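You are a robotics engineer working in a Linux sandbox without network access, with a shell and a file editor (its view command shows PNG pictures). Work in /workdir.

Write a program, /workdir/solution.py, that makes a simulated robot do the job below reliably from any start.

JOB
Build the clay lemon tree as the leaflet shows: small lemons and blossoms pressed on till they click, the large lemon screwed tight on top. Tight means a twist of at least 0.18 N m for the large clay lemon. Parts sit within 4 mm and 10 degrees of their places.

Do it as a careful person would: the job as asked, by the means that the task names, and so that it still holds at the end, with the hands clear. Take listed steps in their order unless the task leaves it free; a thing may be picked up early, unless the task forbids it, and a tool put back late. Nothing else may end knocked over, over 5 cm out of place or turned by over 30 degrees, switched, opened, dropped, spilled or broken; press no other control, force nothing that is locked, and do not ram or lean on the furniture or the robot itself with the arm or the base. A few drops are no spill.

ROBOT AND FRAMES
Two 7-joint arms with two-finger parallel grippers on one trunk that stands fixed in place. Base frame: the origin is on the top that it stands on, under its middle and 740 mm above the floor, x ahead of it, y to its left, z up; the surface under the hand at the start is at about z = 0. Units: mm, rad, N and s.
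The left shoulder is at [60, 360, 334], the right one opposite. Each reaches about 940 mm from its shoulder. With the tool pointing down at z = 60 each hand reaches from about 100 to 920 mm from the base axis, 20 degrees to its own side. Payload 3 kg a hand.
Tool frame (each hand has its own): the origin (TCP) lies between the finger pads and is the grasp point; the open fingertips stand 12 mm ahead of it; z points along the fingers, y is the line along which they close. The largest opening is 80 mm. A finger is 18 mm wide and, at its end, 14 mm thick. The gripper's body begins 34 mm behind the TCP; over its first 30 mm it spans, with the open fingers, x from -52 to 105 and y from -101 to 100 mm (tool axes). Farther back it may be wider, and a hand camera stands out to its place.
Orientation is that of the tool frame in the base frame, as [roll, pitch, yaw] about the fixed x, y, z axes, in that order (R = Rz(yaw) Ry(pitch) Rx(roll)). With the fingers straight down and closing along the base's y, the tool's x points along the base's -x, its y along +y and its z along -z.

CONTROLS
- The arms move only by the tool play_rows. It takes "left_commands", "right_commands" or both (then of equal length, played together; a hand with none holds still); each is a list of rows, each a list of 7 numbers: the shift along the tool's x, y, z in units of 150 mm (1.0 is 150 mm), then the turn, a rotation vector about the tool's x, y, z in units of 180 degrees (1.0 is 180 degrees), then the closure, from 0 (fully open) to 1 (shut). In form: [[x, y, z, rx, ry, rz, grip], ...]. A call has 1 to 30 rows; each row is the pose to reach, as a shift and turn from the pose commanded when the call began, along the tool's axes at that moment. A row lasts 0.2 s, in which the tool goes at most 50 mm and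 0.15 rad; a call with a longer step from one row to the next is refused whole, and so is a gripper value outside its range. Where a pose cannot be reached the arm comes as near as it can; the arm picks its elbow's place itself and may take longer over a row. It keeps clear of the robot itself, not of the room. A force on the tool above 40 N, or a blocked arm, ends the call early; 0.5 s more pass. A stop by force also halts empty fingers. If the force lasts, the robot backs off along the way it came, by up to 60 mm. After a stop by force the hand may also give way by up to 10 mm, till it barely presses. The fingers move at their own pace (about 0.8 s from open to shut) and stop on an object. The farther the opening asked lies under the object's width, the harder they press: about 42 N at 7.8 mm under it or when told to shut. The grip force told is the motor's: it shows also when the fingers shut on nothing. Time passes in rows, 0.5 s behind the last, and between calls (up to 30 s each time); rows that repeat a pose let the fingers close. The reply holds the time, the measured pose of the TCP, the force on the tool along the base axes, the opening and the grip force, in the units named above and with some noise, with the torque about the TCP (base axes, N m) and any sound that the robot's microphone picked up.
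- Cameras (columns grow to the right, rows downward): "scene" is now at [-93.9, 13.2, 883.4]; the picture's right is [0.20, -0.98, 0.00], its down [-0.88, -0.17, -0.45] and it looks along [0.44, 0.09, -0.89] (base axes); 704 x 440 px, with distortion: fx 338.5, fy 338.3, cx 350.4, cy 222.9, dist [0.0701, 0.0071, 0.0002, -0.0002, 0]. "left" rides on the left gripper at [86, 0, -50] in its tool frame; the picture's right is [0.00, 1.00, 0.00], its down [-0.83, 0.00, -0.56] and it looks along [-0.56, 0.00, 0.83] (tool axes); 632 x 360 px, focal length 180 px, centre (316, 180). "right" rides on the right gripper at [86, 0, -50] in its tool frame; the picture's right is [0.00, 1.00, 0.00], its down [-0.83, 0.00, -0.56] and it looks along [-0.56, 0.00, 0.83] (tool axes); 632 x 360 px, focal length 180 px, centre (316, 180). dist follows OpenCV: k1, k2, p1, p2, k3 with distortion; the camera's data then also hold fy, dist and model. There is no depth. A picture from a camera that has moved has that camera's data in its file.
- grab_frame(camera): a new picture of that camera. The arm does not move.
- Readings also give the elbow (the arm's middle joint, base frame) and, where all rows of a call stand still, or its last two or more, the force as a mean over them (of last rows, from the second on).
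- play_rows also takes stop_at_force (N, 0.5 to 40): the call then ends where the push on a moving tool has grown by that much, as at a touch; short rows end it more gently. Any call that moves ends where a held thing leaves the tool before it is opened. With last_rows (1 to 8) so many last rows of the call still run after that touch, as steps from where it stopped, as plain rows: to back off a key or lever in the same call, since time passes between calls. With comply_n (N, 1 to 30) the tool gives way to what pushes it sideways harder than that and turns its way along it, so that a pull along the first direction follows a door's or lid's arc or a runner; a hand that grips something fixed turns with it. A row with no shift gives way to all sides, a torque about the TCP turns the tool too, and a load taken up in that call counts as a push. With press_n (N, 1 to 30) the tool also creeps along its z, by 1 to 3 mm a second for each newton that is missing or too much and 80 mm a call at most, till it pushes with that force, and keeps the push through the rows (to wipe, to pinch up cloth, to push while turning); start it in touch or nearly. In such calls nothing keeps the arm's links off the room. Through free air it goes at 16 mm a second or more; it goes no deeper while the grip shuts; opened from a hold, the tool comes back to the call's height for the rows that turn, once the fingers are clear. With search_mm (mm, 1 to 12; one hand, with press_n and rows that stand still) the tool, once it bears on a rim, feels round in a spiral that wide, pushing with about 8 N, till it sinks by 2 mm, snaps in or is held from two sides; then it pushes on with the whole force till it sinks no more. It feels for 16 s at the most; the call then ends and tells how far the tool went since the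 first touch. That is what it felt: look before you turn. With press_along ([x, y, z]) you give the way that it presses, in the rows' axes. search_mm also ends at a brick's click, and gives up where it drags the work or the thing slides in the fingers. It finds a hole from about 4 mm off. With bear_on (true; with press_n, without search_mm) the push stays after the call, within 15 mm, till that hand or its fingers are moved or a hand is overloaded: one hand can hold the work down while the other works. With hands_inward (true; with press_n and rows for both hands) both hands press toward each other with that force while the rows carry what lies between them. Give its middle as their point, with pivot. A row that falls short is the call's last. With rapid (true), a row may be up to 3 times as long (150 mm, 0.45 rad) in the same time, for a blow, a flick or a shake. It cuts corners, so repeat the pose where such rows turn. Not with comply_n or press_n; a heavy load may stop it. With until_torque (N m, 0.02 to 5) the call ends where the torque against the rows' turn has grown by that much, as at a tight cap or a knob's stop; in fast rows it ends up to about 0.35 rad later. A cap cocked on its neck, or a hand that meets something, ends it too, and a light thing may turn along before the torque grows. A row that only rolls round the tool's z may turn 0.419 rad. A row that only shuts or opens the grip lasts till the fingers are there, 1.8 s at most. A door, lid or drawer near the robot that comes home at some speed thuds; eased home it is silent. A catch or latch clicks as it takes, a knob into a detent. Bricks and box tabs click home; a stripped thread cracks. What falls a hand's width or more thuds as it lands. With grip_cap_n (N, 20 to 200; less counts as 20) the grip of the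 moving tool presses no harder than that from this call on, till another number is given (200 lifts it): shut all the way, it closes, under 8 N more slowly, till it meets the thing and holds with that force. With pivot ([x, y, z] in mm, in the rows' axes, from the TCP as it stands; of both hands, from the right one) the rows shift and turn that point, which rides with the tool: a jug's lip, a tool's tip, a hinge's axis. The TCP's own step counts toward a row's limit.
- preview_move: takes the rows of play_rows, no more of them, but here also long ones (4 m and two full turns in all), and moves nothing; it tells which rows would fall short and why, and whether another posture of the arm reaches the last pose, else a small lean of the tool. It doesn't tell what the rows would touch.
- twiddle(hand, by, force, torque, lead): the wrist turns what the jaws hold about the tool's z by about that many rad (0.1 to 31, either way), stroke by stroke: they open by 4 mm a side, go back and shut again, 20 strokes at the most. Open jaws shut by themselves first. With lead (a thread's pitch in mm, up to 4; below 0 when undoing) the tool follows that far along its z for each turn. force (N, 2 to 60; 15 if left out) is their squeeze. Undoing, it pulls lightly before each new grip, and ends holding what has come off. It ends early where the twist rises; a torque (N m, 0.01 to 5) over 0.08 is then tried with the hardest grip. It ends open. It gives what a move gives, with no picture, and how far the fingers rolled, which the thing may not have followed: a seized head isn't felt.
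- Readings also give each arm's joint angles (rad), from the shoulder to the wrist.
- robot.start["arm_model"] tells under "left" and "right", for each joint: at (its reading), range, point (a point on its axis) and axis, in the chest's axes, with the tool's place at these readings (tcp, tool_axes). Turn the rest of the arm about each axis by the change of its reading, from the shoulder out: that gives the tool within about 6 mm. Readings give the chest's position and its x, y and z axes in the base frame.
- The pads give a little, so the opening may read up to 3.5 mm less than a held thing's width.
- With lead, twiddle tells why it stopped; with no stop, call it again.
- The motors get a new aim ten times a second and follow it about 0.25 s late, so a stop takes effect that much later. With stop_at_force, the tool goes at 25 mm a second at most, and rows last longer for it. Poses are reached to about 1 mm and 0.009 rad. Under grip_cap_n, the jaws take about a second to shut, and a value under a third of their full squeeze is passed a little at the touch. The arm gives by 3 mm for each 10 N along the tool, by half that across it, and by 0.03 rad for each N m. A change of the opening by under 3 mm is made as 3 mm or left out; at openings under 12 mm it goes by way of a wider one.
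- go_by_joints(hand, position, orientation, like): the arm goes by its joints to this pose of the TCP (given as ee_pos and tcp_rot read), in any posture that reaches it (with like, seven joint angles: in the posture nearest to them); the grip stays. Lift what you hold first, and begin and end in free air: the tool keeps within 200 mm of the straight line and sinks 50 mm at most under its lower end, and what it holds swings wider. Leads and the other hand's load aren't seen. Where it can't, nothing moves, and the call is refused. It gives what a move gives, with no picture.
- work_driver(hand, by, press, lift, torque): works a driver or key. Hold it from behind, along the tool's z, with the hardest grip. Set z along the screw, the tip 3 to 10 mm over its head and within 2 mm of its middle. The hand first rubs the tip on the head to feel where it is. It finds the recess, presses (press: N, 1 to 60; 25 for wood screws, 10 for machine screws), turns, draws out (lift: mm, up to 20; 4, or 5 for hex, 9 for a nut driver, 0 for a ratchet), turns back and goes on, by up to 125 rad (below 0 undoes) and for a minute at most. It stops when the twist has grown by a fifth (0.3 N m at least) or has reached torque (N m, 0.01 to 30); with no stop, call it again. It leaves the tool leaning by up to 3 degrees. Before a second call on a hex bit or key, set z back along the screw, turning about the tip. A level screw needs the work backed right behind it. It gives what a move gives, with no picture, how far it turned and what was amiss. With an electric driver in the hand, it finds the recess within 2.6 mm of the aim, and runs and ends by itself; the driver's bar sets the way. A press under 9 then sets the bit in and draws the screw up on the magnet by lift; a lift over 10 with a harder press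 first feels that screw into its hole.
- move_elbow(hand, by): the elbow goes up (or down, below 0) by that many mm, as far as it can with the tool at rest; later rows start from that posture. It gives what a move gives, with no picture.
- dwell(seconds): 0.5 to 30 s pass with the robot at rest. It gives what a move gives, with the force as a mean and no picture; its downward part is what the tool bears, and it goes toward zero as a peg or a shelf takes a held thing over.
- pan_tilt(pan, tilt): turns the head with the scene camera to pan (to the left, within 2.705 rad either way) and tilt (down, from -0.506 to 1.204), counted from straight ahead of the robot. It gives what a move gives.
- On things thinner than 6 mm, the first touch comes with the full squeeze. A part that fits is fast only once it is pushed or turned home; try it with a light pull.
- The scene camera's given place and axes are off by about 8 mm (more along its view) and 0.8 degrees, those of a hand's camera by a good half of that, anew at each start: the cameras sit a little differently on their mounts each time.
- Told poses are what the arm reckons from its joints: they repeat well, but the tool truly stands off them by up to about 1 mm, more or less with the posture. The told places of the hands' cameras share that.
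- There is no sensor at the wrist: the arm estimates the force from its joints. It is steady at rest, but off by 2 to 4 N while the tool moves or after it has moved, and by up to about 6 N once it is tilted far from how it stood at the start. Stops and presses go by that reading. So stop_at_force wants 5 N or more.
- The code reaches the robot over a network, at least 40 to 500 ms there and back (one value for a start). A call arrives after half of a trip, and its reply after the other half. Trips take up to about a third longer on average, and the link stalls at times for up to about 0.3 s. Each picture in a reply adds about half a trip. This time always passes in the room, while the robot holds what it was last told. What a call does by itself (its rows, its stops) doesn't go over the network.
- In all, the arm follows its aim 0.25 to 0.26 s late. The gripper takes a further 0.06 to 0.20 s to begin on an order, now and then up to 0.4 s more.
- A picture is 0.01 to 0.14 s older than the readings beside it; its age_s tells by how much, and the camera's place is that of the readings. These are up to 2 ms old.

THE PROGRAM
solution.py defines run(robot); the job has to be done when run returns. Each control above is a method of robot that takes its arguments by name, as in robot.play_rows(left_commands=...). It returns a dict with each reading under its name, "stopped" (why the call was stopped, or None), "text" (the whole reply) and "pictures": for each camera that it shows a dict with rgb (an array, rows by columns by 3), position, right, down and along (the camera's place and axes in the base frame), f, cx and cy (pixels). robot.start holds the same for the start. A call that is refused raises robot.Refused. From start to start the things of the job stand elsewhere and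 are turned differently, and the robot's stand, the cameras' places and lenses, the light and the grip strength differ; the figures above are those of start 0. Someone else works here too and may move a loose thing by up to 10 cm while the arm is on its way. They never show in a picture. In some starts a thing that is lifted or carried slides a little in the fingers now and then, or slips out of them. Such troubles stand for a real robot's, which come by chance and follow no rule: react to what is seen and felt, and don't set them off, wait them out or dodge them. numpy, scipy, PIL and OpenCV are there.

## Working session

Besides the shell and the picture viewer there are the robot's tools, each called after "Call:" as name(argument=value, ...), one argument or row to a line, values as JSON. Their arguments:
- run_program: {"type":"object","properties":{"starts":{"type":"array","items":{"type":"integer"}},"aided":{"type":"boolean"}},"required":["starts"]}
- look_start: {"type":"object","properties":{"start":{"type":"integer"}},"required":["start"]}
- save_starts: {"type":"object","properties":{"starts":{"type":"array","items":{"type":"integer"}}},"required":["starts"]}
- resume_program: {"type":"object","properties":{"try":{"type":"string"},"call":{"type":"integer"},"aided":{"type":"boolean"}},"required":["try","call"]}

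Start 0 reads:
t: 0.0
left_ee_pos: [482.9, 46.1, 371.2]
left_tcp_rot: [3.141, 0.0, -3.142]
left_ft_force: [0.0, 0.0, 0.0]
left_wrist_torque: [0.0, 0.0, 0.0]
left_finger_gap: 79.9
left_grasp_force: 0.2
left_joint angles: [0.567, -0.089, 0.07, 2.072, 0.007, 1.159, 0.634]
left_elbow: [101.9, 325.9, 656.0]
right_ee_pos: [527.3, -322.9, 327.7]
right_tcp_rot: [3.141, 0.0, -3.141]
right_ft_force: [0.0, 0.0, 0.0]
right_wrist_torque: [0.0, 0.0, 0.0]
right_finger_gap: 79.9
right_grasp_force: 0.0
right_joint angles: [0.005, -0.23, 0.07, 2.337, 0.019, 1.033, 0.065]
right_elbow: [67.9, -354.1, 659.9]
chest position: [0.1, 0.0, 334.2]
chest axes: [[1.0, 0.0, 0.0], [0.0, 1.0, 0.0], [0.0, 0.0, 1.0]]
head pan, tilt: [0.197, 1.107]
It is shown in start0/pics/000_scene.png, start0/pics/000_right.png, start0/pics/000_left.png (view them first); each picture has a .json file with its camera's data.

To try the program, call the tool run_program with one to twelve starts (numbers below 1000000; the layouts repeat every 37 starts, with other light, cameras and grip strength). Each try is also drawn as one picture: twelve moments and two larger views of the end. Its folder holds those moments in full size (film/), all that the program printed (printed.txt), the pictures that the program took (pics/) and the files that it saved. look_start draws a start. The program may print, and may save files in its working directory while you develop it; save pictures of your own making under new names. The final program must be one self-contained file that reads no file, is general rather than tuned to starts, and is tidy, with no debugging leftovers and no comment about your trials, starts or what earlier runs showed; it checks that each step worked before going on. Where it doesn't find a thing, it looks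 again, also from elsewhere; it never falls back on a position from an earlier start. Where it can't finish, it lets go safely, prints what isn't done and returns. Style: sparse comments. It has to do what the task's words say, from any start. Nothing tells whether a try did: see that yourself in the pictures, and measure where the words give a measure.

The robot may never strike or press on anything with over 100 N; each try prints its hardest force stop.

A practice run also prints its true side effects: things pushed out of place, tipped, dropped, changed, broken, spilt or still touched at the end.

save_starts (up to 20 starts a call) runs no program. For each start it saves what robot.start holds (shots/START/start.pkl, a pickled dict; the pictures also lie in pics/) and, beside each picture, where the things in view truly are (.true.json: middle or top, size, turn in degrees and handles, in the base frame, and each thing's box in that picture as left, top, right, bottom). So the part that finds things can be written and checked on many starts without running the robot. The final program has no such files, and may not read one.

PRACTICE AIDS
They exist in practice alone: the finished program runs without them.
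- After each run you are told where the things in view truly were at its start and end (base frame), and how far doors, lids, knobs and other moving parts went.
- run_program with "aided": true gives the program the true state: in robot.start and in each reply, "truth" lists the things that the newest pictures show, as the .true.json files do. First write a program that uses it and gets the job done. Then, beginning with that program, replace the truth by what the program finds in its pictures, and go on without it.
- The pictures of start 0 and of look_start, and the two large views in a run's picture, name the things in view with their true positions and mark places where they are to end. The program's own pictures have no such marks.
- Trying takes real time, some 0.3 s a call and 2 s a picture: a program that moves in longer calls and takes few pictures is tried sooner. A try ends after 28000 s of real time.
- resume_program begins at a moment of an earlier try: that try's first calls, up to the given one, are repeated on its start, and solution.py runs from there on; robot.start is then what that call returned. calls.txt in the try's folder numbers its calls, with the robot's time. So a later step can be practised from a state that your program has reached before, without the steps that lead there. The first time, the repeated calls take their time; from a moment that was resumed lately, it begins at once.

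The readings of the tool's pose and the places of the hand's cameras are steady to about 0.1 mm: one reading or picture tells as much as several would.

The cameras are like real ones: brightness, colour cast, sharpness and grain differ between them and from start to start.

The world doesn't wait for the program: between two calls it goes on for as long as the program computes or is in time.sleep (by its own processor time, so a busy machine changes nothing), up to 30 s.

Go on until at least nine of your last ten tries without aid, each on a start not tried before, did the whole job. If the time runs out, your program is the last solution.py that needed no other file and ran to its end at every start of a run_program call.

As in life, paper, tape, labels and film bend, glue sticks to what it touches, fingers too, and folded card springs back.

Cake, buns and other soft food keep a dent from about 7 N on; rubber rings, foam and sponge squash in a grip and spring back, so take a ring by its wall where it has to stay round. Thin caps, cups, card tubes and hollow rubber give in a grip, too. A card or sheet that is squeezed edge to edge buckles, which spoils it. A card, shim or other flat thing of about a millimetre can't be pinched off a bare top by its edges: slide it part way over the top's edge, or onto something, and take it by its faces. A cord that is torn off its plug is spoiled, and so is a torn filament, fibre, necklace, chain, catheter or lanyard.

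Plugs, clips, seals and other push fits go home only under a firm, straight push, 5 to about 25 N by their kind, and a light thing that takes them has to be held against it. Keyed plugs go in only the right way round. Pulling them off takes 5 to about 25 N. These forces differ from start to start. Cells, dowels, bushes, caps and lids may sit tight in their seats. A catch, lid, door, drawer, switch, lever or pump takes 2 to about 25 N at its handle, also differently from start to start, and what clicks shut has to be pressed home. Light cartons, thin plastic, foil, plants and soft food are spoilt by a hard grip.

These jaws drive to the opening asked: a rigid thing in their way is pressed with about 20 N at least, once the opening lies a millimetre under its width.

```bash
cd /workdir; ls -laR . | head -50; cat start0/pics/*.json; nproc; python3 -c "import cv2, scipy, numpy; print(cv2.__version__, scipy.__version__, numpy.__version__)"; pip list 2>/dev/null
```

```text
.:
total 16
drwxr-xr-x  4 agent agent 4096 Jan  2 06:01 .
drwxr-xr-x 22 root  root  4096 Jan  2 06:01 ..
drwxr-xr-x  2 agent agent 4096 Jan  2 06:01 pics
drwxr-xr-x  3 agent agent 4096 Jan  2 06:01 start0

./pics:
total 8
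drwxr-xr-x 2 agent agent 4096 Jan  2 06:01 .
drwxr-xr-x 4 agent agent 4096 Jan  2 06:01 ..

./start0:
total 12
drwxr-xr-x 3 agent agent 4096 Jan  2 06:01 .
drwxr-xr-x 4 agent agent 4096 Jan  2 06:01 ..
drwxr-xr-x 2 agent agent 4096 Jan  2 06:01 pics

./start0/pics:
total 1112
drwxr-xr-x 2 agent agent   4096 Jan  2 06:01 .
drwxr-xr-x 3 agent agent   4096 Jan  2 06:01 ..
-rw-r--r-- 1 agent agent    191 Jan  1  1970 000_left.json
-rw-r--r-- 1 agent agent 348881 Jan  1  1970 000_left.png
-rw-r--r-- 1 agent agent    194 Jan  1  1970 000_right.json
-rw-r--r-- 1 agent agent 257021 Jan  1  1970 000_right.png
-rw-r--r-- 1 agent agent    272 Jan  1  1970 000_scene.json
-rw-r--r-- 1 agent agent 507753 Jan  1  1970 000_scene.png
{"position": [396.8, 45.7, 421.5], "right": [0.0004, 1.0, 0.0009], "down": [0.8269, -0.0008, 0.5624], "along": [0.5624, 0.0006, -0.8269], "f": 179.9, "cx": 316.0, "cy": 180.0, "age_s": 0.054}{"position": [441.1, -324.1, 377.6], "right": [-0.0002, 1.0, 0.0009], "down": [0.8264, -0.0003, 0.5631], "along": [0.5631, 0.0008, -0.8264], "f": 179.9, "cx": 316.0, "cy": 180.0, "age_s": 0.034}{"position": [-93.9, 13.2, 883.4], "right": [0.1954, -0.9807, 0.0], "down": [-0.8767, -0.1746, -0.4482], "along": [0.4396, 0.0876, -0.8939], "f": 338.5, "cx": 350.4, "cy": 222.9, "fy": 338.3, "dist": [0.0701, 0.0071, 0.0002, -0.0002, 0], "model": "radial", "age_s": 0.025}2
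4.12.0 1.16.1 2.3.5
```

View /workdir/start0/pics/000_scene.png

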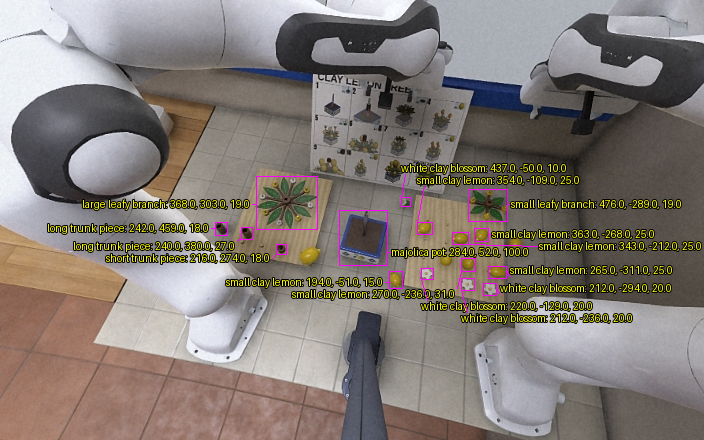

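View /workdir/start0/pics/000_right.png

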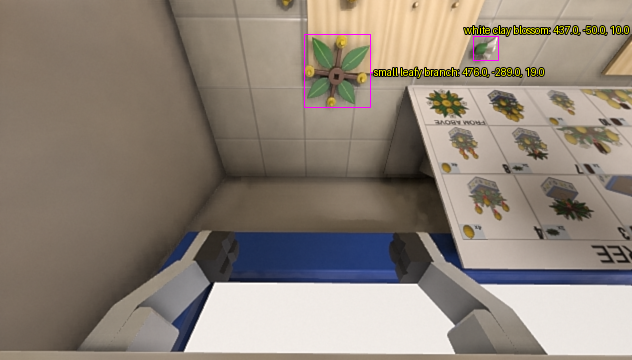

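View /workdir/start0/pics/000_left.png

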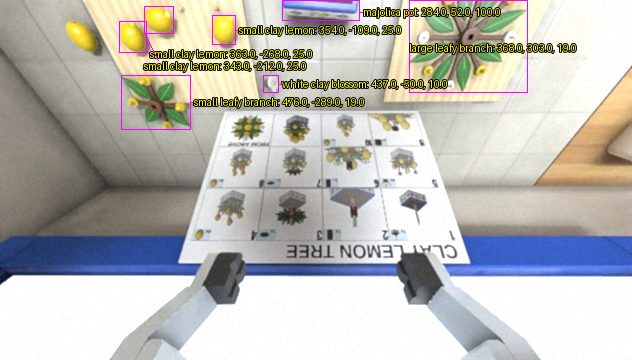

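Call:
save_starts(
  starts=[0,1,2,3,4,5,6,7,8,9,10,11,12,13,14,15,16,17,18,19],
)

```text
shots/0: start.pkl, pics/000_scene.true.json, pics/000_right.true.json, pics/000_left.true.json
shots/1: start.pkl, pics/000_scene.true.json, pics/000_right.true.json, pics/000_left.true.json
shots/2: start.pkl, pics/000_scene.true.json, pics/000_right.true.json, pics/000_left.true.json
shots/3: start.pkl, pics/000_scene.true.json, pics/000_right.true.json, pics/000_left.true.json
shots/4: start.pkl, pics/000_scene.true.json, pics/000_right.true.json, pics/000_left.true.json
shots/5: start.pkl, pics/000_scene.true.json, pics/000_right.true.json, pics/000_left.true.json
shots/6: start.pkl, pics/000_scene.true.json, pics/000_right.true.json, pics/000_left.true.json
shots/7: start.pkl, pics/000_scene.true.json, pics/000_right.true.json, pics/000_left.true.json
shots/8: start.pkl, pics/000_scene.true.json, pics/000_right.true.json, pics/000_left.true.json
shots/9: start.pkl, pics/000_scene.true.json, pics/000_right.true.json, pics/000_left.true.json
shots/10: start.pkl, pics/000_scene.true.json, pics/000_right.true.json, pics/000_left.true.json
shots/11: start.pkl, pics/000_scene.true.json, pics/000_right.true.json, pics/000_left.true.json
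shots/12: start.pkl, pics/000_scene.true.json, pics/000_right.true.json, pics/000_left.true.json
shots/13: start.pkl, pics/000_scene.true.json, pics/000_right.true.json, pics/000_left.true.json
shots/14: start.pkl, pics/000_scene.true.json, pics/000_right.true.json, pics/000_left.true.json
shots/15: start.pkl, pics/000_scene.true.json, pics/000_right.true.json, pics/000_left.true.json
shots/16: start.pkl, pics/000_scene.true.json, pics/000_right.true.json, pics/000_left.true.json
shots/17: start.pkl, pics/000_scene.true.json, pics/000_right.true.json, pics/000_left.true.json
shots/18: start.pkl, pics/000_scene.true.json, pics/000_right.true.json, pics/000_left.true.json
shots/19: start.pkl, pics/000_scene.true.json, pics/000_right.true.json, pics/000_left.true.json
```

Call:
look_start(
  start=1,
)

```text
t: 0.0
left_ee_pos: [548.9, 225.3, 329.5]
left_tcp_rot: [-3.142, 0.0, -3.141]
left_ft_force: [0.0, 0.0, 0.0]
left_wrist_torque: [0.0, 0.0, 0.0]
left_finger_gap: 79.9
left_grasp_force: 0.1
left_joint angles: [0.18, -0.117, 0.087, 2.211, 0.012, 1.047, 0.26]
left_elbow: [103.1, 344.9, 657.1]
right_ee_pos: [552.1, -348.1, 266.6]
right_tcp_rot: [-3.142, 0.0, -3.141]
right_ft_force: [0.0, 0.0, 0.0]
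right_wrist_torque: [0.0, 0.0, 0.0]
right_finger_gap: 79.9
right_grasp_force: 0.0
right_joint angles: [0.01, -0.082, 0.012, 2.346, 0.002, 0.878, 0.023]
right_elbow: [116.0, -358.0, 656.0]
chest position: [-0.0, -0.0, 333.9]
chest axes: [[1.0, 0.0, 0.0], [0.0, 1.0, 0.0], [0.0, 0.0, 1.0]]
head pan, tilt: [-0.005, 1.112]
pictures: runs/002_start1/pics/000_scene.png, runs/002_start1/pics/000_right.png, runs/002_start1/pics/000_left.png
```

```bash
cd /workdir; cat shots/0/pics/000_scene.true.json; echo; python3 -c "
import pickle
d=pickle.load(open('shots/0/start.pkl','rb'))
for k,v in d.items():
    if k!='pictures': print(k, v)
print({k:{a:(b if a!='rgb' else b.shape) for a,b in v.items()} for k,v in d['pictures'].items()})
"
```

```text
{"time_s": 0.0, "things": [{"name": "majolica pot", "centre": [284.0, 52.0, 100.0], "size": [110.0, 110.0, 200.0], "yaw": -4.0, "tilt": 0, "foot_top_z": [0.0, 200.0], "box": [339, 210, 387, 265]}, {"name": "long trunk piece", "centre": [240.0, 380.0, 27.0], "size": [22.0, 22.0, 36.0], "yaw": -177.0, "tilt": 0, "foot_top_z": [9.0, 45.0], "box": [241, 227, 252, 239]}, {"name": "long trunk piece", "centre": [242.0, 459.0, 18.0], "size": [22.0, 22.0, 36.0], "yaw": 31.0, "tilt": 0, "foot_top_z": [0.0, 36.0], "box": [215, 222, 227, 235]}, {"name": "short trunk piece", "centre": [216.0, 274.0, 18.0], "size": [22.0, 22.0, 18.0], "yaw": -90.0, "tilt": 0, "foot_top_z": [9.0, 27.0], "box": [276, 244, 286, 254]}, {"name": "large leafy branch", "centre": [368.0, 303.0, 19.0], "size": [174.0, 174.0, 20.0], "yaw": -90.0, "tilt": 0, "foot_top_z": [9.0, 29.0], "box": [256, 176, 317, 229]}, {"name": "small leafy branch", "centre": [476.0, -289.0, 19.0], "size": [109.0, 109.0, 20.0], "yaw": 84.0, "tilt": 9, "foot_top_z": [-1.0, 38.0], "box": [468, 189, 507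, 221]}, {"name": "small clay lemon", "centre": [354.0, -109.0, 25.0], "size": [32.0, 32.0, 44.0], "yaw": -120.0, "tilt": 84, "foot_top_z": [3.0, 46.0], "box": [417, 222, 432, 234]}, {"name": "small clay lemon", "centre": [363.0, -268.0, 25.0], "size": [32.0, 32.0, 44.0], "yaw": -103.0, "tilt": 84, "foot_top_z": [3.0, 46.0], "box": [474, 228, 488, 241]}, {"name": "small clay lemon", "centre": [270.0, -236.0, 31.0], "size": [32.0, 32.0, 44.0], "yaw": -90.0, "tilt": 0, "foot_top_z": [9.0, 53.0], "box": [461, 258, 475, 271]}, {"name": "small clay lemon", "centre": [265.0, -311.0, 25.0], "size": [32.0, 32.0, 44.0], "yaw": -11.0, "tilt": 84, "foot_top_z": [3.0, 46.0], "box": [488, 266, 506, 278]}, {"name": "white clay blossom", "centre": [437.0, -50.0, 10.0], "size": [29.0, 29.0, 21.0], "yaw": -34.0, "tilt": 69, "foot_top_z": [-11.0, 32.0], "box": [401, 197, 410, 206]}, {"name": "white clay blossom", "centre": [220.0, -129.0, 20.0], "size": [29.0, 29.0, 21.0], "yaw": 83.0, "tilt": 0, "foot_top_z": [9.0, 30.0], "box": [421, 268, 433, 279]}, {"name": "white clay blossom", "centre": [212.0, -236.0, 20.0], "size": [29.0, 29.0, 21.0], "yaw": -90.0, "tilt": 0, "foot_top_z": [9.0, 30.0], "box": [461, 278, 474, 290]}, {"name": "white clay blossom", "centre": [212.0, -294.0, 20.0], "size": [29.0, 29.0, 21.0], "yaw": -90.0, "tilt": 0, "foot_top_z": [9.0, 30.0], "box": [483, 283, 496, 295]}, {"name": "small clay lemon", "centre": [194.0, -51.0, 15.0], "size": [32.0, 32.0, 44.0], "yaw": 115.0, "tilt": 98, "foot_top_z": [-7.0, 38.0], "box": [389, 271, 402, 288]}, {"name": "small clay lemon", "centre": [343.0, -212.0, 25.0], "size": [32.0, 32.0, 44.0], "yaw": -145.0, "tilt": 84, "foot_top_z": [3.0, 46.0], "box": [452, 232, 468, 244]}]}
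stopped None
text t: 0.0
left_ee_pos: [482.9, 46.1, 371.2]
left_tcp_rot: [3.141, 0.0, -3.142]
left_ft_force: [0.0, 0.0, 0.0]
left_wrist_torque: [0.0, 0.0, 0.0]
left_finger_gap: 79.9
left_grasp_force: 0.2
left_joint angles: [0.567, -0.089, 0.07, 2.072, 0.007, 1.159, 0.634]
left_elbow: [101.9, 325.9, 656.0]
right_ee_pos: [527.3, -322.9, 327.7]
right_tcp_rot: [3.141, 0.0, -3.141]
right_ft_force: [0.0, 0.0, 0.0]
right_wrist_torque: [0.0, 0.0, 0.0]
right_finger_gap: 79.9
right_grasp_force: 0.0
right_joint angles: [0.005, -0.23, 0.07, 2.337, 0.019, 1.033, 0.065]
right_elbow: [67.9, -354.1, 659.9]
chest position: [0.1, 0.0, 334.2]
chest axes: [[1.0, 0.0, 0.0], [0.0, 1.0, 0.0], [0.0, 0.0, 1.0]]
head pan, tilt: [0.197, 1.107]
t 0.0
left_ee_pos [482.9, 46.1, 371.2]
left_tcp_rot [3.141, 0.0, -3.142]
left_ft_force [0.0, 0.0, 0.0]
left_wrist_torque [0.0, 0.0, 0.0]
left_finger_gap 79.9
left_grasp_force 0.2
left_joint angles [0.567, -0.089, 0.07, 2.072, 0.007, 1.159, 0.634]
left_elbow [101.9, 325.9, 656.0]
right_ee_pos [527.3, -322.9, 327.7]
right_tcp_rot [3.141, 0.0, -3.141]
right_ft_force [0.0, 0.0, 0.0]
right_wrist_torque [0.0, 0.0, 0.0]
right_finger_gap 79.9
right_grasp_force 0.0
right_joint angles [0.005, -0.23, 0.07, 2.337, 0.019, 1.033, 0.065]
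right_elbow [67.9, -354.1, 659.9]
chest position [0.1, 0.0, 334.2]
chest axes [[1.0, 0.0, 0.0], [0.0, 1.0, 0.0], [0.0, 0.0, 1.0]]
head pan, tilt [0.197, 1.107]
arm_model {'left': {'at': [0.56706, -0.08971, 0.06964, 2.07171, 0.00681, 1.1596, 0.63355], 'range': [[-2.86234, 2.86234], [-1.72788, 1.72788], [-2.86234, 2.86234], [0.10472, 3.03687], [-2.86234, 2.86234], [-0.57596, 3.12414], [-3.64774, 2.07694]], 'point': [[60.0, 360.0, 0.0], [60.0, 360.0, 0.0], [36.1, 375.2, 314.8], [102.2, 326.3, 322.1], [412.1, 97.9, 244.2], [412.1, 97.9, 244.2], [483.0, 45.8, 137.2]], 'axis': [[0.0, 0.0, -1.0], [0.5372, 0.8435, 0.0], [0.0756, -0.0481, -0.996], [0.5943, 0.8042, 0.0062], [-0.7386, 0.5427, 0.3998], [0.5921, 0.8058, 0.0], [0.0001, -0.0001, 1.0]], 'slides': [False, False, False, False, False, False, False], 'tcp': [482.9, 45.9, 37.2], 'tool_axes': [[-1.0, 0.0002, 0.0001], [0.0002, 1.0, 0.0001], [-0.0001, 0.0001, -1.0]]}, 'right': {'at': [0.00576, -0.22951, 0.07034, 2.33787, 0.0185, 1.03254, 0.06475], 'range': [[-2.86234, 2.86234], [-1.72788, 1.72788], [-2.86234, 2.86234], [0.10472, 3.03687], [-2.86234, 2.86234], [-0.57596, 3.12414], [-3.64774, 2.07694]], 'point': [[60.0, -360.0, 0.0], [60.0, -360.0, 0.0], [-11.9, -360.4, 307.7], [68.2, -354.2, 326.5], [439.3, -328.6, 200.6], [439.3, -328.6, 200.6], [527.2, -322.9, 93.6]], 'axis': [[0.0, 0.0, 1.0], [-0.0058, 1.0, 0.0], [-0.2276, -0.0013, 0.9738], [-0.0741, 0.9971, -0.016], [0.857, 0.0555, -0.5124], [-0.0647, 0.9979, 0.0], [0.0003, 0.0, -1.0]], 'slides': [False, False, False, False, False, False, False], 'tcp': [527.2, -322.9, -6.4], 'tool_axes': [[-1.0, 0.0, -0.0003], [0.0, 1.0, 0.0], [0.0003, 0.0, -1.0]]}}
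{'scene': {'position': array([-93.9,  13.2, 883.4]), 'right': array([ 0.1954, -0.9807,  0.    ]), 'down': array([-0.8767, -0.1746, -0.4482]), 'along': array([ 0.4396,  0.0876, -0.8939]), 'f': 338.5, 'cx': 350.4, 'cy': 222.9, 'fy': 338.3, 'dist': array([ 0.0701,  0.0071,  0.0002, -0.0002,  0.    ]), 'model': 'radial', 'age_s': 0.025, 'rgb': (440, 704, 3)}, 'right': {'position': array([ 441.1, -324.1,  377.6]), 'right': array([-2.e-04,  1.e+00,  9.e-04]), 'down': array([ 8.264e-01, -3.000e-04,  5.631e-01]), 'along': array([ 5.631e-01,  8.000e-04, -8.264e-01]), 'f': 179.9, 'cx': 316.0, 'cy': 180.0, 'age_s': 0.034, 'rgb': (360, 632, 3)}, 'left': {'position': array([396.8,  45.7, 421.5]), 'right': array([4.e-04, 1.e+00, 9.e-04]), 'down': array([ 8.269e-01, -8.000e-04,  5.624e-01]), 'along': array([ 5.624e-01,  6.000e-04, -8.269e-01]), 'f': 179.9, 'cx': 316.0, 'cy': 180.0, 'age_s': 0.054, 'rgb': (360, 632, 3)}}
```

View /workdir/runs/002_start1/pics/000_scene.png

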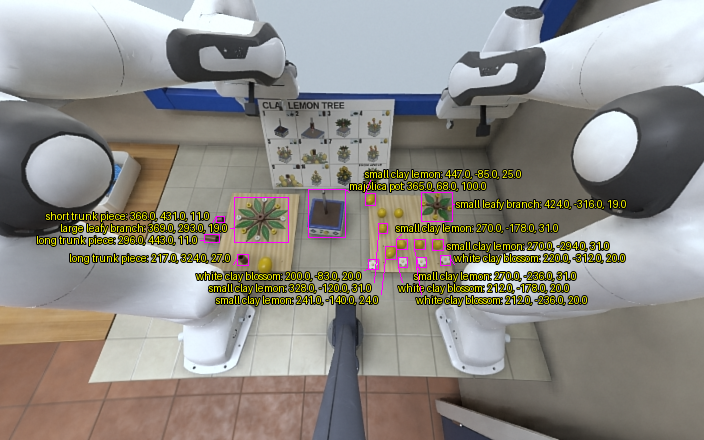

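Call:
save_starts(
  starts=[20,21,22,23,24,25,26,27,28,29,30,31,32,33,34,35,36],
)

```text
shots/20: start.pkl, pics/000_scene.true.json, pics/000_right.true.json, pics/000_left.true.json
shots/21: start.pkl, pics/000_scene.true.json, pics/000_right.true.json, pics/000_left.true.json
shots/22: start.pkl, pics/000_scene.true.json, pics/000_right.true.json, pics/000_left.true.json
shots/23: start.pkl, pics/000_scene.true.json, pics/000_right.true.json, pics/000_left.true.json
shots/24: start.pkl, pics/000_scene.true.json, pics/000_right.true.json, pics/000_left.true.json
shots/25: start.pkl, pics/000_scene.true.json, pics/000_right.true.json, pics/000_left.true.json
shots/26: start.pkl, pics/000_scene.true.json, pics/000_right.true.json, pics/000_left.true.json
shots/27: start.pkl, pics/000_scene.true.json, pics/000_right.true.json, pics/000_left.true.json
shots/28: start.pkl, pics/000_scene.true.json, pics/000_right.true.json, pics/000_left.true.json
shots/29: start.pkl, pics/000_scene.true.json, pics/000_right.true.json, pics/000_left.true.json
shots/30: start.pkl, pics/000_scene.true.json, pics/000_right.true.json, pics/000_left.true.json
shots/31: start.pkl, pics/000_scene.true.json, pics/000_right.true.json, pics/000_left.true.json
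shots/32: start.pkl, pics/000_scene.true.json, pics/000_right.true.json, pics/000_left.true.json
shots/33: start.pkl, pics/000_scene.true.json, pics/000_right.true.json, pics/000_left.true.json
shots/34: start.pkl, pics/000_scene.true.json, pics/000_right.true.json, pics/000_left.true.json
shots/35: start.pkl, pics/000_scene.true.json, pics/000_right.true.json, pics/000_left.true.json
shots/36: start.pkl, pics/000_scene.true.json, pics/000_right.true.json, pics/000_left.true.json
```

```bash
cd /workdir; cat > showtruth.py <<'E'
import json,sys,glob
for s in map(int,sys.argv[1:]):
    seen={}
    for c in ('scene','left','right'):
        for t in json.load(open(f'shots/{s}/pics/000_{c}.true.json'))['things']:
            seen[(t['name'],tuple(t['centre']))]=t
    print('start',s)
    for k in sorted(seen):
        t=seen[k]; print('  ',t['name'],t['centre'],t['size'],t['yaw'],t['tilt'],{a:b for a,b in t.items() if a not in('name','centre','size','yaw','tilt','box','foot_top_z')} or '')
E
python3 showtruth.py 1 2 3 4
```

```text
start 1
   large leafy branch [369.0, 293.0, 19.0] [174.0, 174.0, 20.0] -91.0 0 
   long trunk piece [217.0, 324.0, 27.0] [22.0, 22.0, 36.0] -91.0 0 
   long trunk piece [296.0, 443.0, 11.0] [22.0, 22.0, 36.0] -9.0 90 
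   majolica pot [365.0, 68.0, 100.0] [110.0, 110.0, 200.0] 174.0 0 
   short trunk piece [366.0, 431.0, 11.0] [22.0, 22.0, 18.0] 5.0 90 
   small clay lemon [241.0, -140.0, 24.0] [32.0, 32.0, 44.0] -130.0 98 
   small clay lemon [270.0, -294.0, 31.0] [32.0, 32.0, 44.0] -90.0 0 
   small clay lemon [270.0, -236.0, 31.0] [32.0, 32.0, 44.0] -90.0 0 
   small clay lemon [270.0, -178.0, 31.0] [32.0, 32.0, 44.0] -90.0 0 
   small clay lemon [328.0, -120.0, 31.0] [32.0, 32.0, 44.0] -90.0 0 
   small clay lemon [447.0, -85.0, 25.0] [32.0, 32.0, 44.0] 77.0 84 
   small leafy branch [424.0, -316.0, 19.0] [109.0, 109.0, 20.0] 77.0 0 
   white clay blossom [200.0, -83.0, 20.0] [29.0, 29.0, 21.0] 85.0 0 
   white clay blossom [212.0, -236.0, 20.0] [29.0, 29.0, 21.0] -90.0 0 
   white clay blossom [212.0, -178.0, 20.0] [29.0, 29.0, 21.0] -90.0 0 
   white clay blossom [220.0, -312.0, 20.0] [29.0, 29.0, 21.0] -33.0 0 
start 2
   large leafy branch [366.0, 291.0, 19.0] [174.0, 174.0, 20.0] -91.0 0 
   long trunk piece [228.0, 406.0, 27.0] [22.0, 22.0, 36.0] 92.0 0 
   long trunk piece [243.0, 316.0, 27.0] [22.0, 22.0, 36.0] -111.0 0 
   majolica pot [309.0, 25.0, 100.0] [110.0, 110.0, 200.0] -162.0 0 
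   short trunk piece [213.0, 264.0, 18.0] [22.0, 22.0, 18.0] -91.0 0 
   small clay lemon [183.0, -352.0, 15.0] [32.0, 32.0, 44.0] -125.0 98 
   small clay lemon [270.0, -178.0, 31.0] [32.0, 32.0, 44.0] -90.0 0 
   small clay lemon [300.0, -105.0, 25.0] [32.0, 32.0, 44.0] 82.0 84 
   small clay lemon [304.0, -317.0, 25.0] [32.0, 32.0, 44.0] -1.0 84 
   small clay lemon [328.0, -178.0, 31.0] [32.0, 32.0, 44.0] -90.0 0 
   small clay lemon [374.0, -303.0, 25.0] [32.0, 32.0, 44.0] -145.0 84 
   small leafy branch [472.0, -270.0, 19.0] [109.0, 109.0, 20.0] -81.0 0 
   white clay blossom [194.0, -283.0, 20.0] [29.0, 29.0, 21.0] 100.0 0 
   white clay blossom [212.0, -236.0, 20.0] [29.0, 29.0, 21.0] -90.0 0 
   white clay blossom [212.0, -178.0, 20.0] [29.0, 29.0, 21.0] -90.0 0 
   white clay blossom [240.0, -121.0, 20.0] [29.0, 29.0, 21.0] 125.0 0 
start 3
   large leafy branch [368.0, 303.0, 19.0] [174.0, 174.0, 20.0] -90.0 0 
   long trunk piece [243.0, 271.0, 27.0] [22.0, 22.0, 36.0] -140.0 0 
   long trunk piece [255.0, 383.0, 27.0] [22.0, 22.0, 36.0] 16.0 0 
   majolica pot [319.0, 41.0, 100.0] [110.0, 110.0, 200.0] 116.0 0 
   short trunk piece [324.0, 460.0, 9.0] [22.0, 22.0, 18.0] -66.0 0 
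   small clay lemon [198.0, -125.0, 25.0] [32.0, 32.0, 44.0] 80.0 84 
   small clay lemon [265.0, -207.0, 25.0] [32.0, 32.0, 44.0] 155.0 84 
   small clay lemon [270.0, -294.0, 31.0] [32.0, 32.0, 44.0] -90.0 0 
   small clay lemon [270.0, -120.0, 31.0] [32.0, 32.0, 44.0] -90.0 0 
   small clay lemon [328.0, -120.0, 31.0] [32.0, 32.0, 44.0] -90.0 0 
   small clay lemon [436.0, -179.0, 25.0] [32.0, 32.0, 44.0] -115.0 84 
   small leafy branch [384.0, -292.0, 19.0] [109.0, 109.0, 20.0] -64.0 0 
   white clay blossom [187.0, -189.0, 20.0] [29.0, 29.0, 21.0] 176.0 0 
   white clay blossom [203.0, -60.0, 10.0] [29.0, 29.0, 21.0] 42.0 68 
   white clay blossom [212.0, -294.0, 20.0] [29.0, 29.0, 21.0] -90.0 0 
   white clay blossom [212.0, -236.0, 20.0] [29.0, 29.0, 21.0] -90.0 0 
start 4
   large leafy branch [368.0, 308.0, 19.0] [174.0, 174.0, 20.0] -91.0 0 
   long trunk piece [242.0, 303.0, 27.0] [22.0, 22.0, 36.0] 64.0 0 
   long trunk piece [312.0, 428.0, 27.0] [22.0, 22.0, 36.0] 97.0 0 
   majolica pot [358.0, 79.0, 100.0] [110.0, 110.0, 200.0] 162.0 0 
   short trunk piece [255.0, 374.0, 18.0] [22.0, 22.0, 18.0] 106.0 0 
   small clay lemon [270.0, -120.0, 31.0] [32.0, 32.0, 44.0] -90.0 0 
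   small clay lemon [300.0, -296.0, 25.0] [32.0, 32.0, 44.0] 143.0 84 
   small clay lemon [302.0, -244.0, 25.0] [32.0, 32.0, 44.0] -92.0 84 
   small clay lemon [310.0, -187.0, 24.0] [32.0, 32.0, 44.0] -14.0 98 
   small clay lemon [349.0, -108.0, 25.0] [32.0, 32.0, 44.0] 173.0 84 
   small clay lemon [440.0, -181.0, 25.0] [32.0, 32.0, 44.0] -144.0 84 
   small leafy branch [418.0, -306.0, 19.0] [109.0, 109.0, 20.0] -66.0 0 
   white clay blossom [145.0, -189.0, 11.0] [29.0, 29.0, 21.0] -80.0 180 
   white clay blossom [161.0, -281.0, 10.0] [29.0, 29.0, 21.0] 125.0 68 
   white clay blossom [190.0, -94.0, 20.0] [29.0, 29.0, 21.0] -107.0 0 
   white clay blossom [212.0, -236.0, 20.0] [29.0, 29.0, 21.0] -90.0 0 
```

```bash
cd /workdir; mkdir -p dev; cat > dev/base.py <<'E'
import numpy as np, cv2, time
from scipy.spatial.transform import Rotation as Rot

def rpy(a): return Rot.from_euler('xyz', a).as_matrix()
def rot(v): return Rot.from_rotvec(v).as_matrix()
def Rz(a): return rot([0,0,a])
def Ry(a): return rot([0,a,0])
def Rx(a): return rot([a,0,0])
DOWN = np.diag([-1.,1,-1])

class B:
    def __init__(s, robot):
        s.r = robot; s.last = robot.start
        s.grip = {'left':0.,'right':0.}
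        s.cmd = {h:s.pose(h) for h in ('left','right')}
    def pose(s,h): return np.array(s.last[h+'_ee_pos'],float), rpy(s.last[h+'_tcp_rot'])
    def move(s,h,p,R,grip=None,step=45,hold=0,**kw):
        p=np.array(p,float)
        if grip is not None: s.grip[h]=grip
        while True:
            p0,R0=s.cmd[h]
            d=R0.T@(p-p0); w=Rot.from_matrix(R0.T@R).as_rotvec()
            n=int(max(1,np.ceil(np.linalg.norm(d)/step),np.ceil(np.linalg.norm(w)/0.14)))
            m=min(n,30-hold)
            rows=[[*(d*(i+1)/n/150),*(w*(i+1)/n/np.pi),s.grip[h]] for i in range(m)]
            rows+= [rows[-1]]*hold
            s.last=s.r.play_rows(**{h+'_commands':[[float(x) for x in r] for r in rows]},**kw)
            s.cmd[h]=(p0+R0@d*m/n, R0@rot(w*m/n))
            if s.last['stopped']:
                s.cmd[h]=s.pose(h); return s.last
            if m==n: return s.last
    def joints(s,h,p,R,**kw):
        s.last=s.r.go_by_joints(hand=h,position=[float(x) for x in p],orientation=[float(x) for x in Rot.from_matrix(R).as_euler('xyz')],**kw)
        s.cmd[h]=(np.array(p,float),R)
        return s.last
E
cat dev/base.py > solution.py; cat >> solution.py <<'E'
def run(robot):
    b=B(robot)
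    n=np.array([0.853,0,-0.523]); up=np.array([0.523,0,0.853])
    R=Ry(-np.radians(20))@DOWN
    print(R@np.array([-0.56,0,0.83]))
    first=True
    for h,ys in (('left',(200,60,-80)),):
      for s in (220,130):
        for y in ys:
            c=np.array([500,y,0])+up*s-n*150
            p=c-R@np.array([86,0,-50])
            t=time.time()
            r=b.move(h,p,R)
            if first: print(r['text'], r.keys(), r['pictures'].keys()); first=False
            print(p,r[h+'_ee_pos'],r['stopped'],time.time()-t)
            g=robot.grab_frame(camera=h)
            print(g['text'], g['pictures'].keys())
            cv2.imwrite(f'leaf_{s}_{y}.png',g['pictures'][h]['rgb'][::-1,::-1,::-1])
E
```

```text
(no output)
```

Call:
run_program(
  starts=[0],
  aided=true,
)

```text
start 0: the program ran to its end; ended at 11 s after 12 calls; force stops 0; side effects: none; picture: runs/004_start0/film.png
truly, at the start (base frame, mm): majolica pot middle [284.0, 52.0, 100.0], turned -4.0 degrees; long trunk piece middle [240.0, 380.0, 27.0], turned -177.0 degrees; long trunk piece middle [242.0, 459.0, 18.0], turned 31.0 degrees; short trunk piece middle [216.0, 274.0, 18.0], turned -90.0 degrees; large leafy branch middle [368.0, 303.0, 19.0], turned -90.0 degrees; small leafy branch middle [476.0, -289.0, 19.0], turned 84.0 degrees; small clay lemon middle [354.0, -109.0, 25.0], turned -120.0 degrees; small clay lemon middle [363.0, -268.0, 25.0], turned -103.0 degrees; small clay lemon middle [270.0, -236.0, 31.0], turned -90.0 degrees; small clay lemon middle [265.0, -311.0, 25.0], turned -11.0 degrees; white clay blossom middle [437.0, -50.0, 10.0], turned -34.0 degrees; white clay blossom middle [220.0, -129.0, 20.0], turned 83.0 degrees; white clay blossom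 middle [212.0, -236.0, 20.0], turned -90.0 degrees; white clay blossom middle [212.0, -294.0, 20.0], turned -90.0 degrees; small clay lemon middle [194.0, -51.0, 15.0], turned 115.0 degrees; small clay lemon middle [343.0, -212.0, 25.0], turned -145.0 degrees
truly, at the end (base frame, mm): majolica pot middle [284.0, 52.0, 100.0], turned -4.0 degrees; long trunk piece middle [240.0, 380.0, 27.0], turned -177.0 degrees; long trunk piece middle [242.0, 459.0, 18.0], turned 31.0 degrees; short trunk piece middle [216.0, 274.0, 18.0], turned -90.0 degrees; large leafy branch middle [368.0, 303.0, 19.0], turned -90.0 degrees; small leafy branch middle [476.0, -289.0, 19.0], turned 84.0 degrees; small clay lemon middle [354.0, -109.0, 25.0], turned -120.0 degrees; small clay lemon middle [363.0, -268.0, 25.0], turned -103.0 degrees; small clay lemon middle [270.0, -236.0, 31.0], turned -90.0 degrees; small clay lemon middle [265.0, -311.0, 25.0], turned -11.0 degrees; white clay blossom middle [437.0, -50.0, 10.0], turned -34.0 degrees; white clay blossom middle [220.0, -129.0, 20.0], turned 83.0 degrees; white clay blossom middle [212.0, -236.0, 20.0], turned -90.0 degrees; white clay blossom middle [212.0, -294.0, 20.0], turned -90.0 degrees; small clay lemon middle [194.0, -51.0, 15.0], turned 115.0 degrees; small clay lemon middle [343.0, -212.0, 25.0], turned -145.0 degrees
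[ 0.81010459  0.         -0.58841359]
t: 1.6
left_ee_pos: [584.7, 199.7, 248.0]
left_tcp_rot: [-3.136, 0.346, 3.138]
left_ft_force: [-0.9, 1.1, 0.0]
left_wrist_torque: [-0.11, 0.11, 0.08]
left_finger_gap: 79.9
left_grasp_force: 0.0
left_joint angles: [0.379, 0.003, -0.084, 2.416, -0.237, 0.4, 0.496]
left_elbow: [139.9, 336.0, 649.9]
right_ee_pos: [527.3, -322.8, 327.7]
right_tcp_rot: [3.141, 0.0, -3.141]
right_ft_force: [-0.1, 0.3, 0.2]
right_wrist_torque: [-0.05, 0.03, -0.07]
right_finger_gap: 79.9
right_grasp_force: 0.0
right_joint angles: [0.005, -0.23, 0.07, 2.339, 0.019, 1.031, 0.065]
right_elbow: [67.9, -354.1, 659.9]
left joints allow a turn about the tool's z of: [4.014, -1.396]
chest position: [0.1, 0.0, 334.2]
chest axes: [[1.0, 0.0, 0.0], [0.0, 1.0, 0.0], [0.0, 0.0, 1.0]]
head pan, tilt: [0.197, 1.107] dict_keys(['stopped', 'text', 't', 'left_ee_pos', 'left_tcp_rot', 'left_ft_force', 'left_wrist_torque', 'left_finger_gap', 'left_grasp_force', 'left_joint angles', 'left_elbow', 'right_ee_pos', 'right_tcp_rot', 'right_ft_force', 'right_wrist_torque', 'right_finger_gap', 'right_grasp_force', 'right_joint angles', 'right_elbow', "left joints allow a turn about the tool's z of", 'chest position', 'chest axes', 'head pan, tilt', 'truth', 'pictures']) dict_keys([])
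[585.02457255 200.         248.53910129] [584.7, 199.7, 248.0] None 1.0537419319152832
taken dict_keys(['left'])
[585.02457255  60.         248.53910129] [584.7, 59.4, 247.9] None 1.040968418121338
taken dict_keys(['left'])
[585.02457255 -80.         248.53910129] [585.1, -80.7, 249.0] None 1.0632753372192383
taken dict_keys(['left'])
[537.95457255 200.         171.76910129] [537.6, 200.0, 171.2] None 1.4032721519470215
taken dict_keys(['left'])
[537.95457255  60.         171.76910129] [538.1, 59.4, 171.4] None 1.026630163192749
taken dict_keys(['left'])
[537.95457255 -80.         171.76910129] [538.2, -81.2, 172.1] None 0.9201850891113281
taken dict_keys(['left'])
```

```bash
cd /workdir; ls -R runs/004_start0; cat runs/004_start0/calls.txt; python3 -c "
import cv2,glob,numpy as np
for f in glob.glob('runs/004_start0/leaf_*.png'):
    im=cv2.imread(f); cv2.imwrite('pics/'+f.split('/')[-1],cv2.resize(im[:,66:566],None,fx=2.5,fy=2.5,interpolation=cv2.INTER_CUBIC))
"; ls pics
```

```text
runs/004_start0:
calls.txt
film
film.png
leaf_130_-80.png
leaf_130_200.png
leaf_130_60.png
leaf_220_-80.png
leaf_220_200.png
leaf_220_60.png
pics
printed.txt
solution.py

runs/004_start0/film:
00_0s.png
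01_0s.png
02_5s.png
03_5s.png
04_5s.png
05_5s.png
06_11s.png
07_11s.png
08_11s.png
09_11s.png
10_11s.png
11_11s.png

runs/004_start0/pics:
000_left.json
000_left.png
000_right.json
000_right.png
000_scene.json
000_scene.png
002_left.json
002_left.png
004_left.json
004_left.png
007_left.json
007_left.png
009_left.json
009_left.png
011_left.json
011_left.png
014_left.json
014_left.png
1 1.6 s play_rows
2 1.8 s grab_frame
3 3.4 s play_rows
4 3.5 s grab_frame
5 5.1 s play_rows
6 5.2 s grab_frame
7 7.5 s play_rows
8 7.7 s grab_frame
9 9.2 s play_rows
10 9.3 s grab_frame
11 10.8 s play_rows
12 11.0 s grab_frame
leaf_130_-80.png
leaf_130_200.png
leaf_130_60.png
leaf_220_-80.png
leaf_220_200.png
leaf_220_60.png
```

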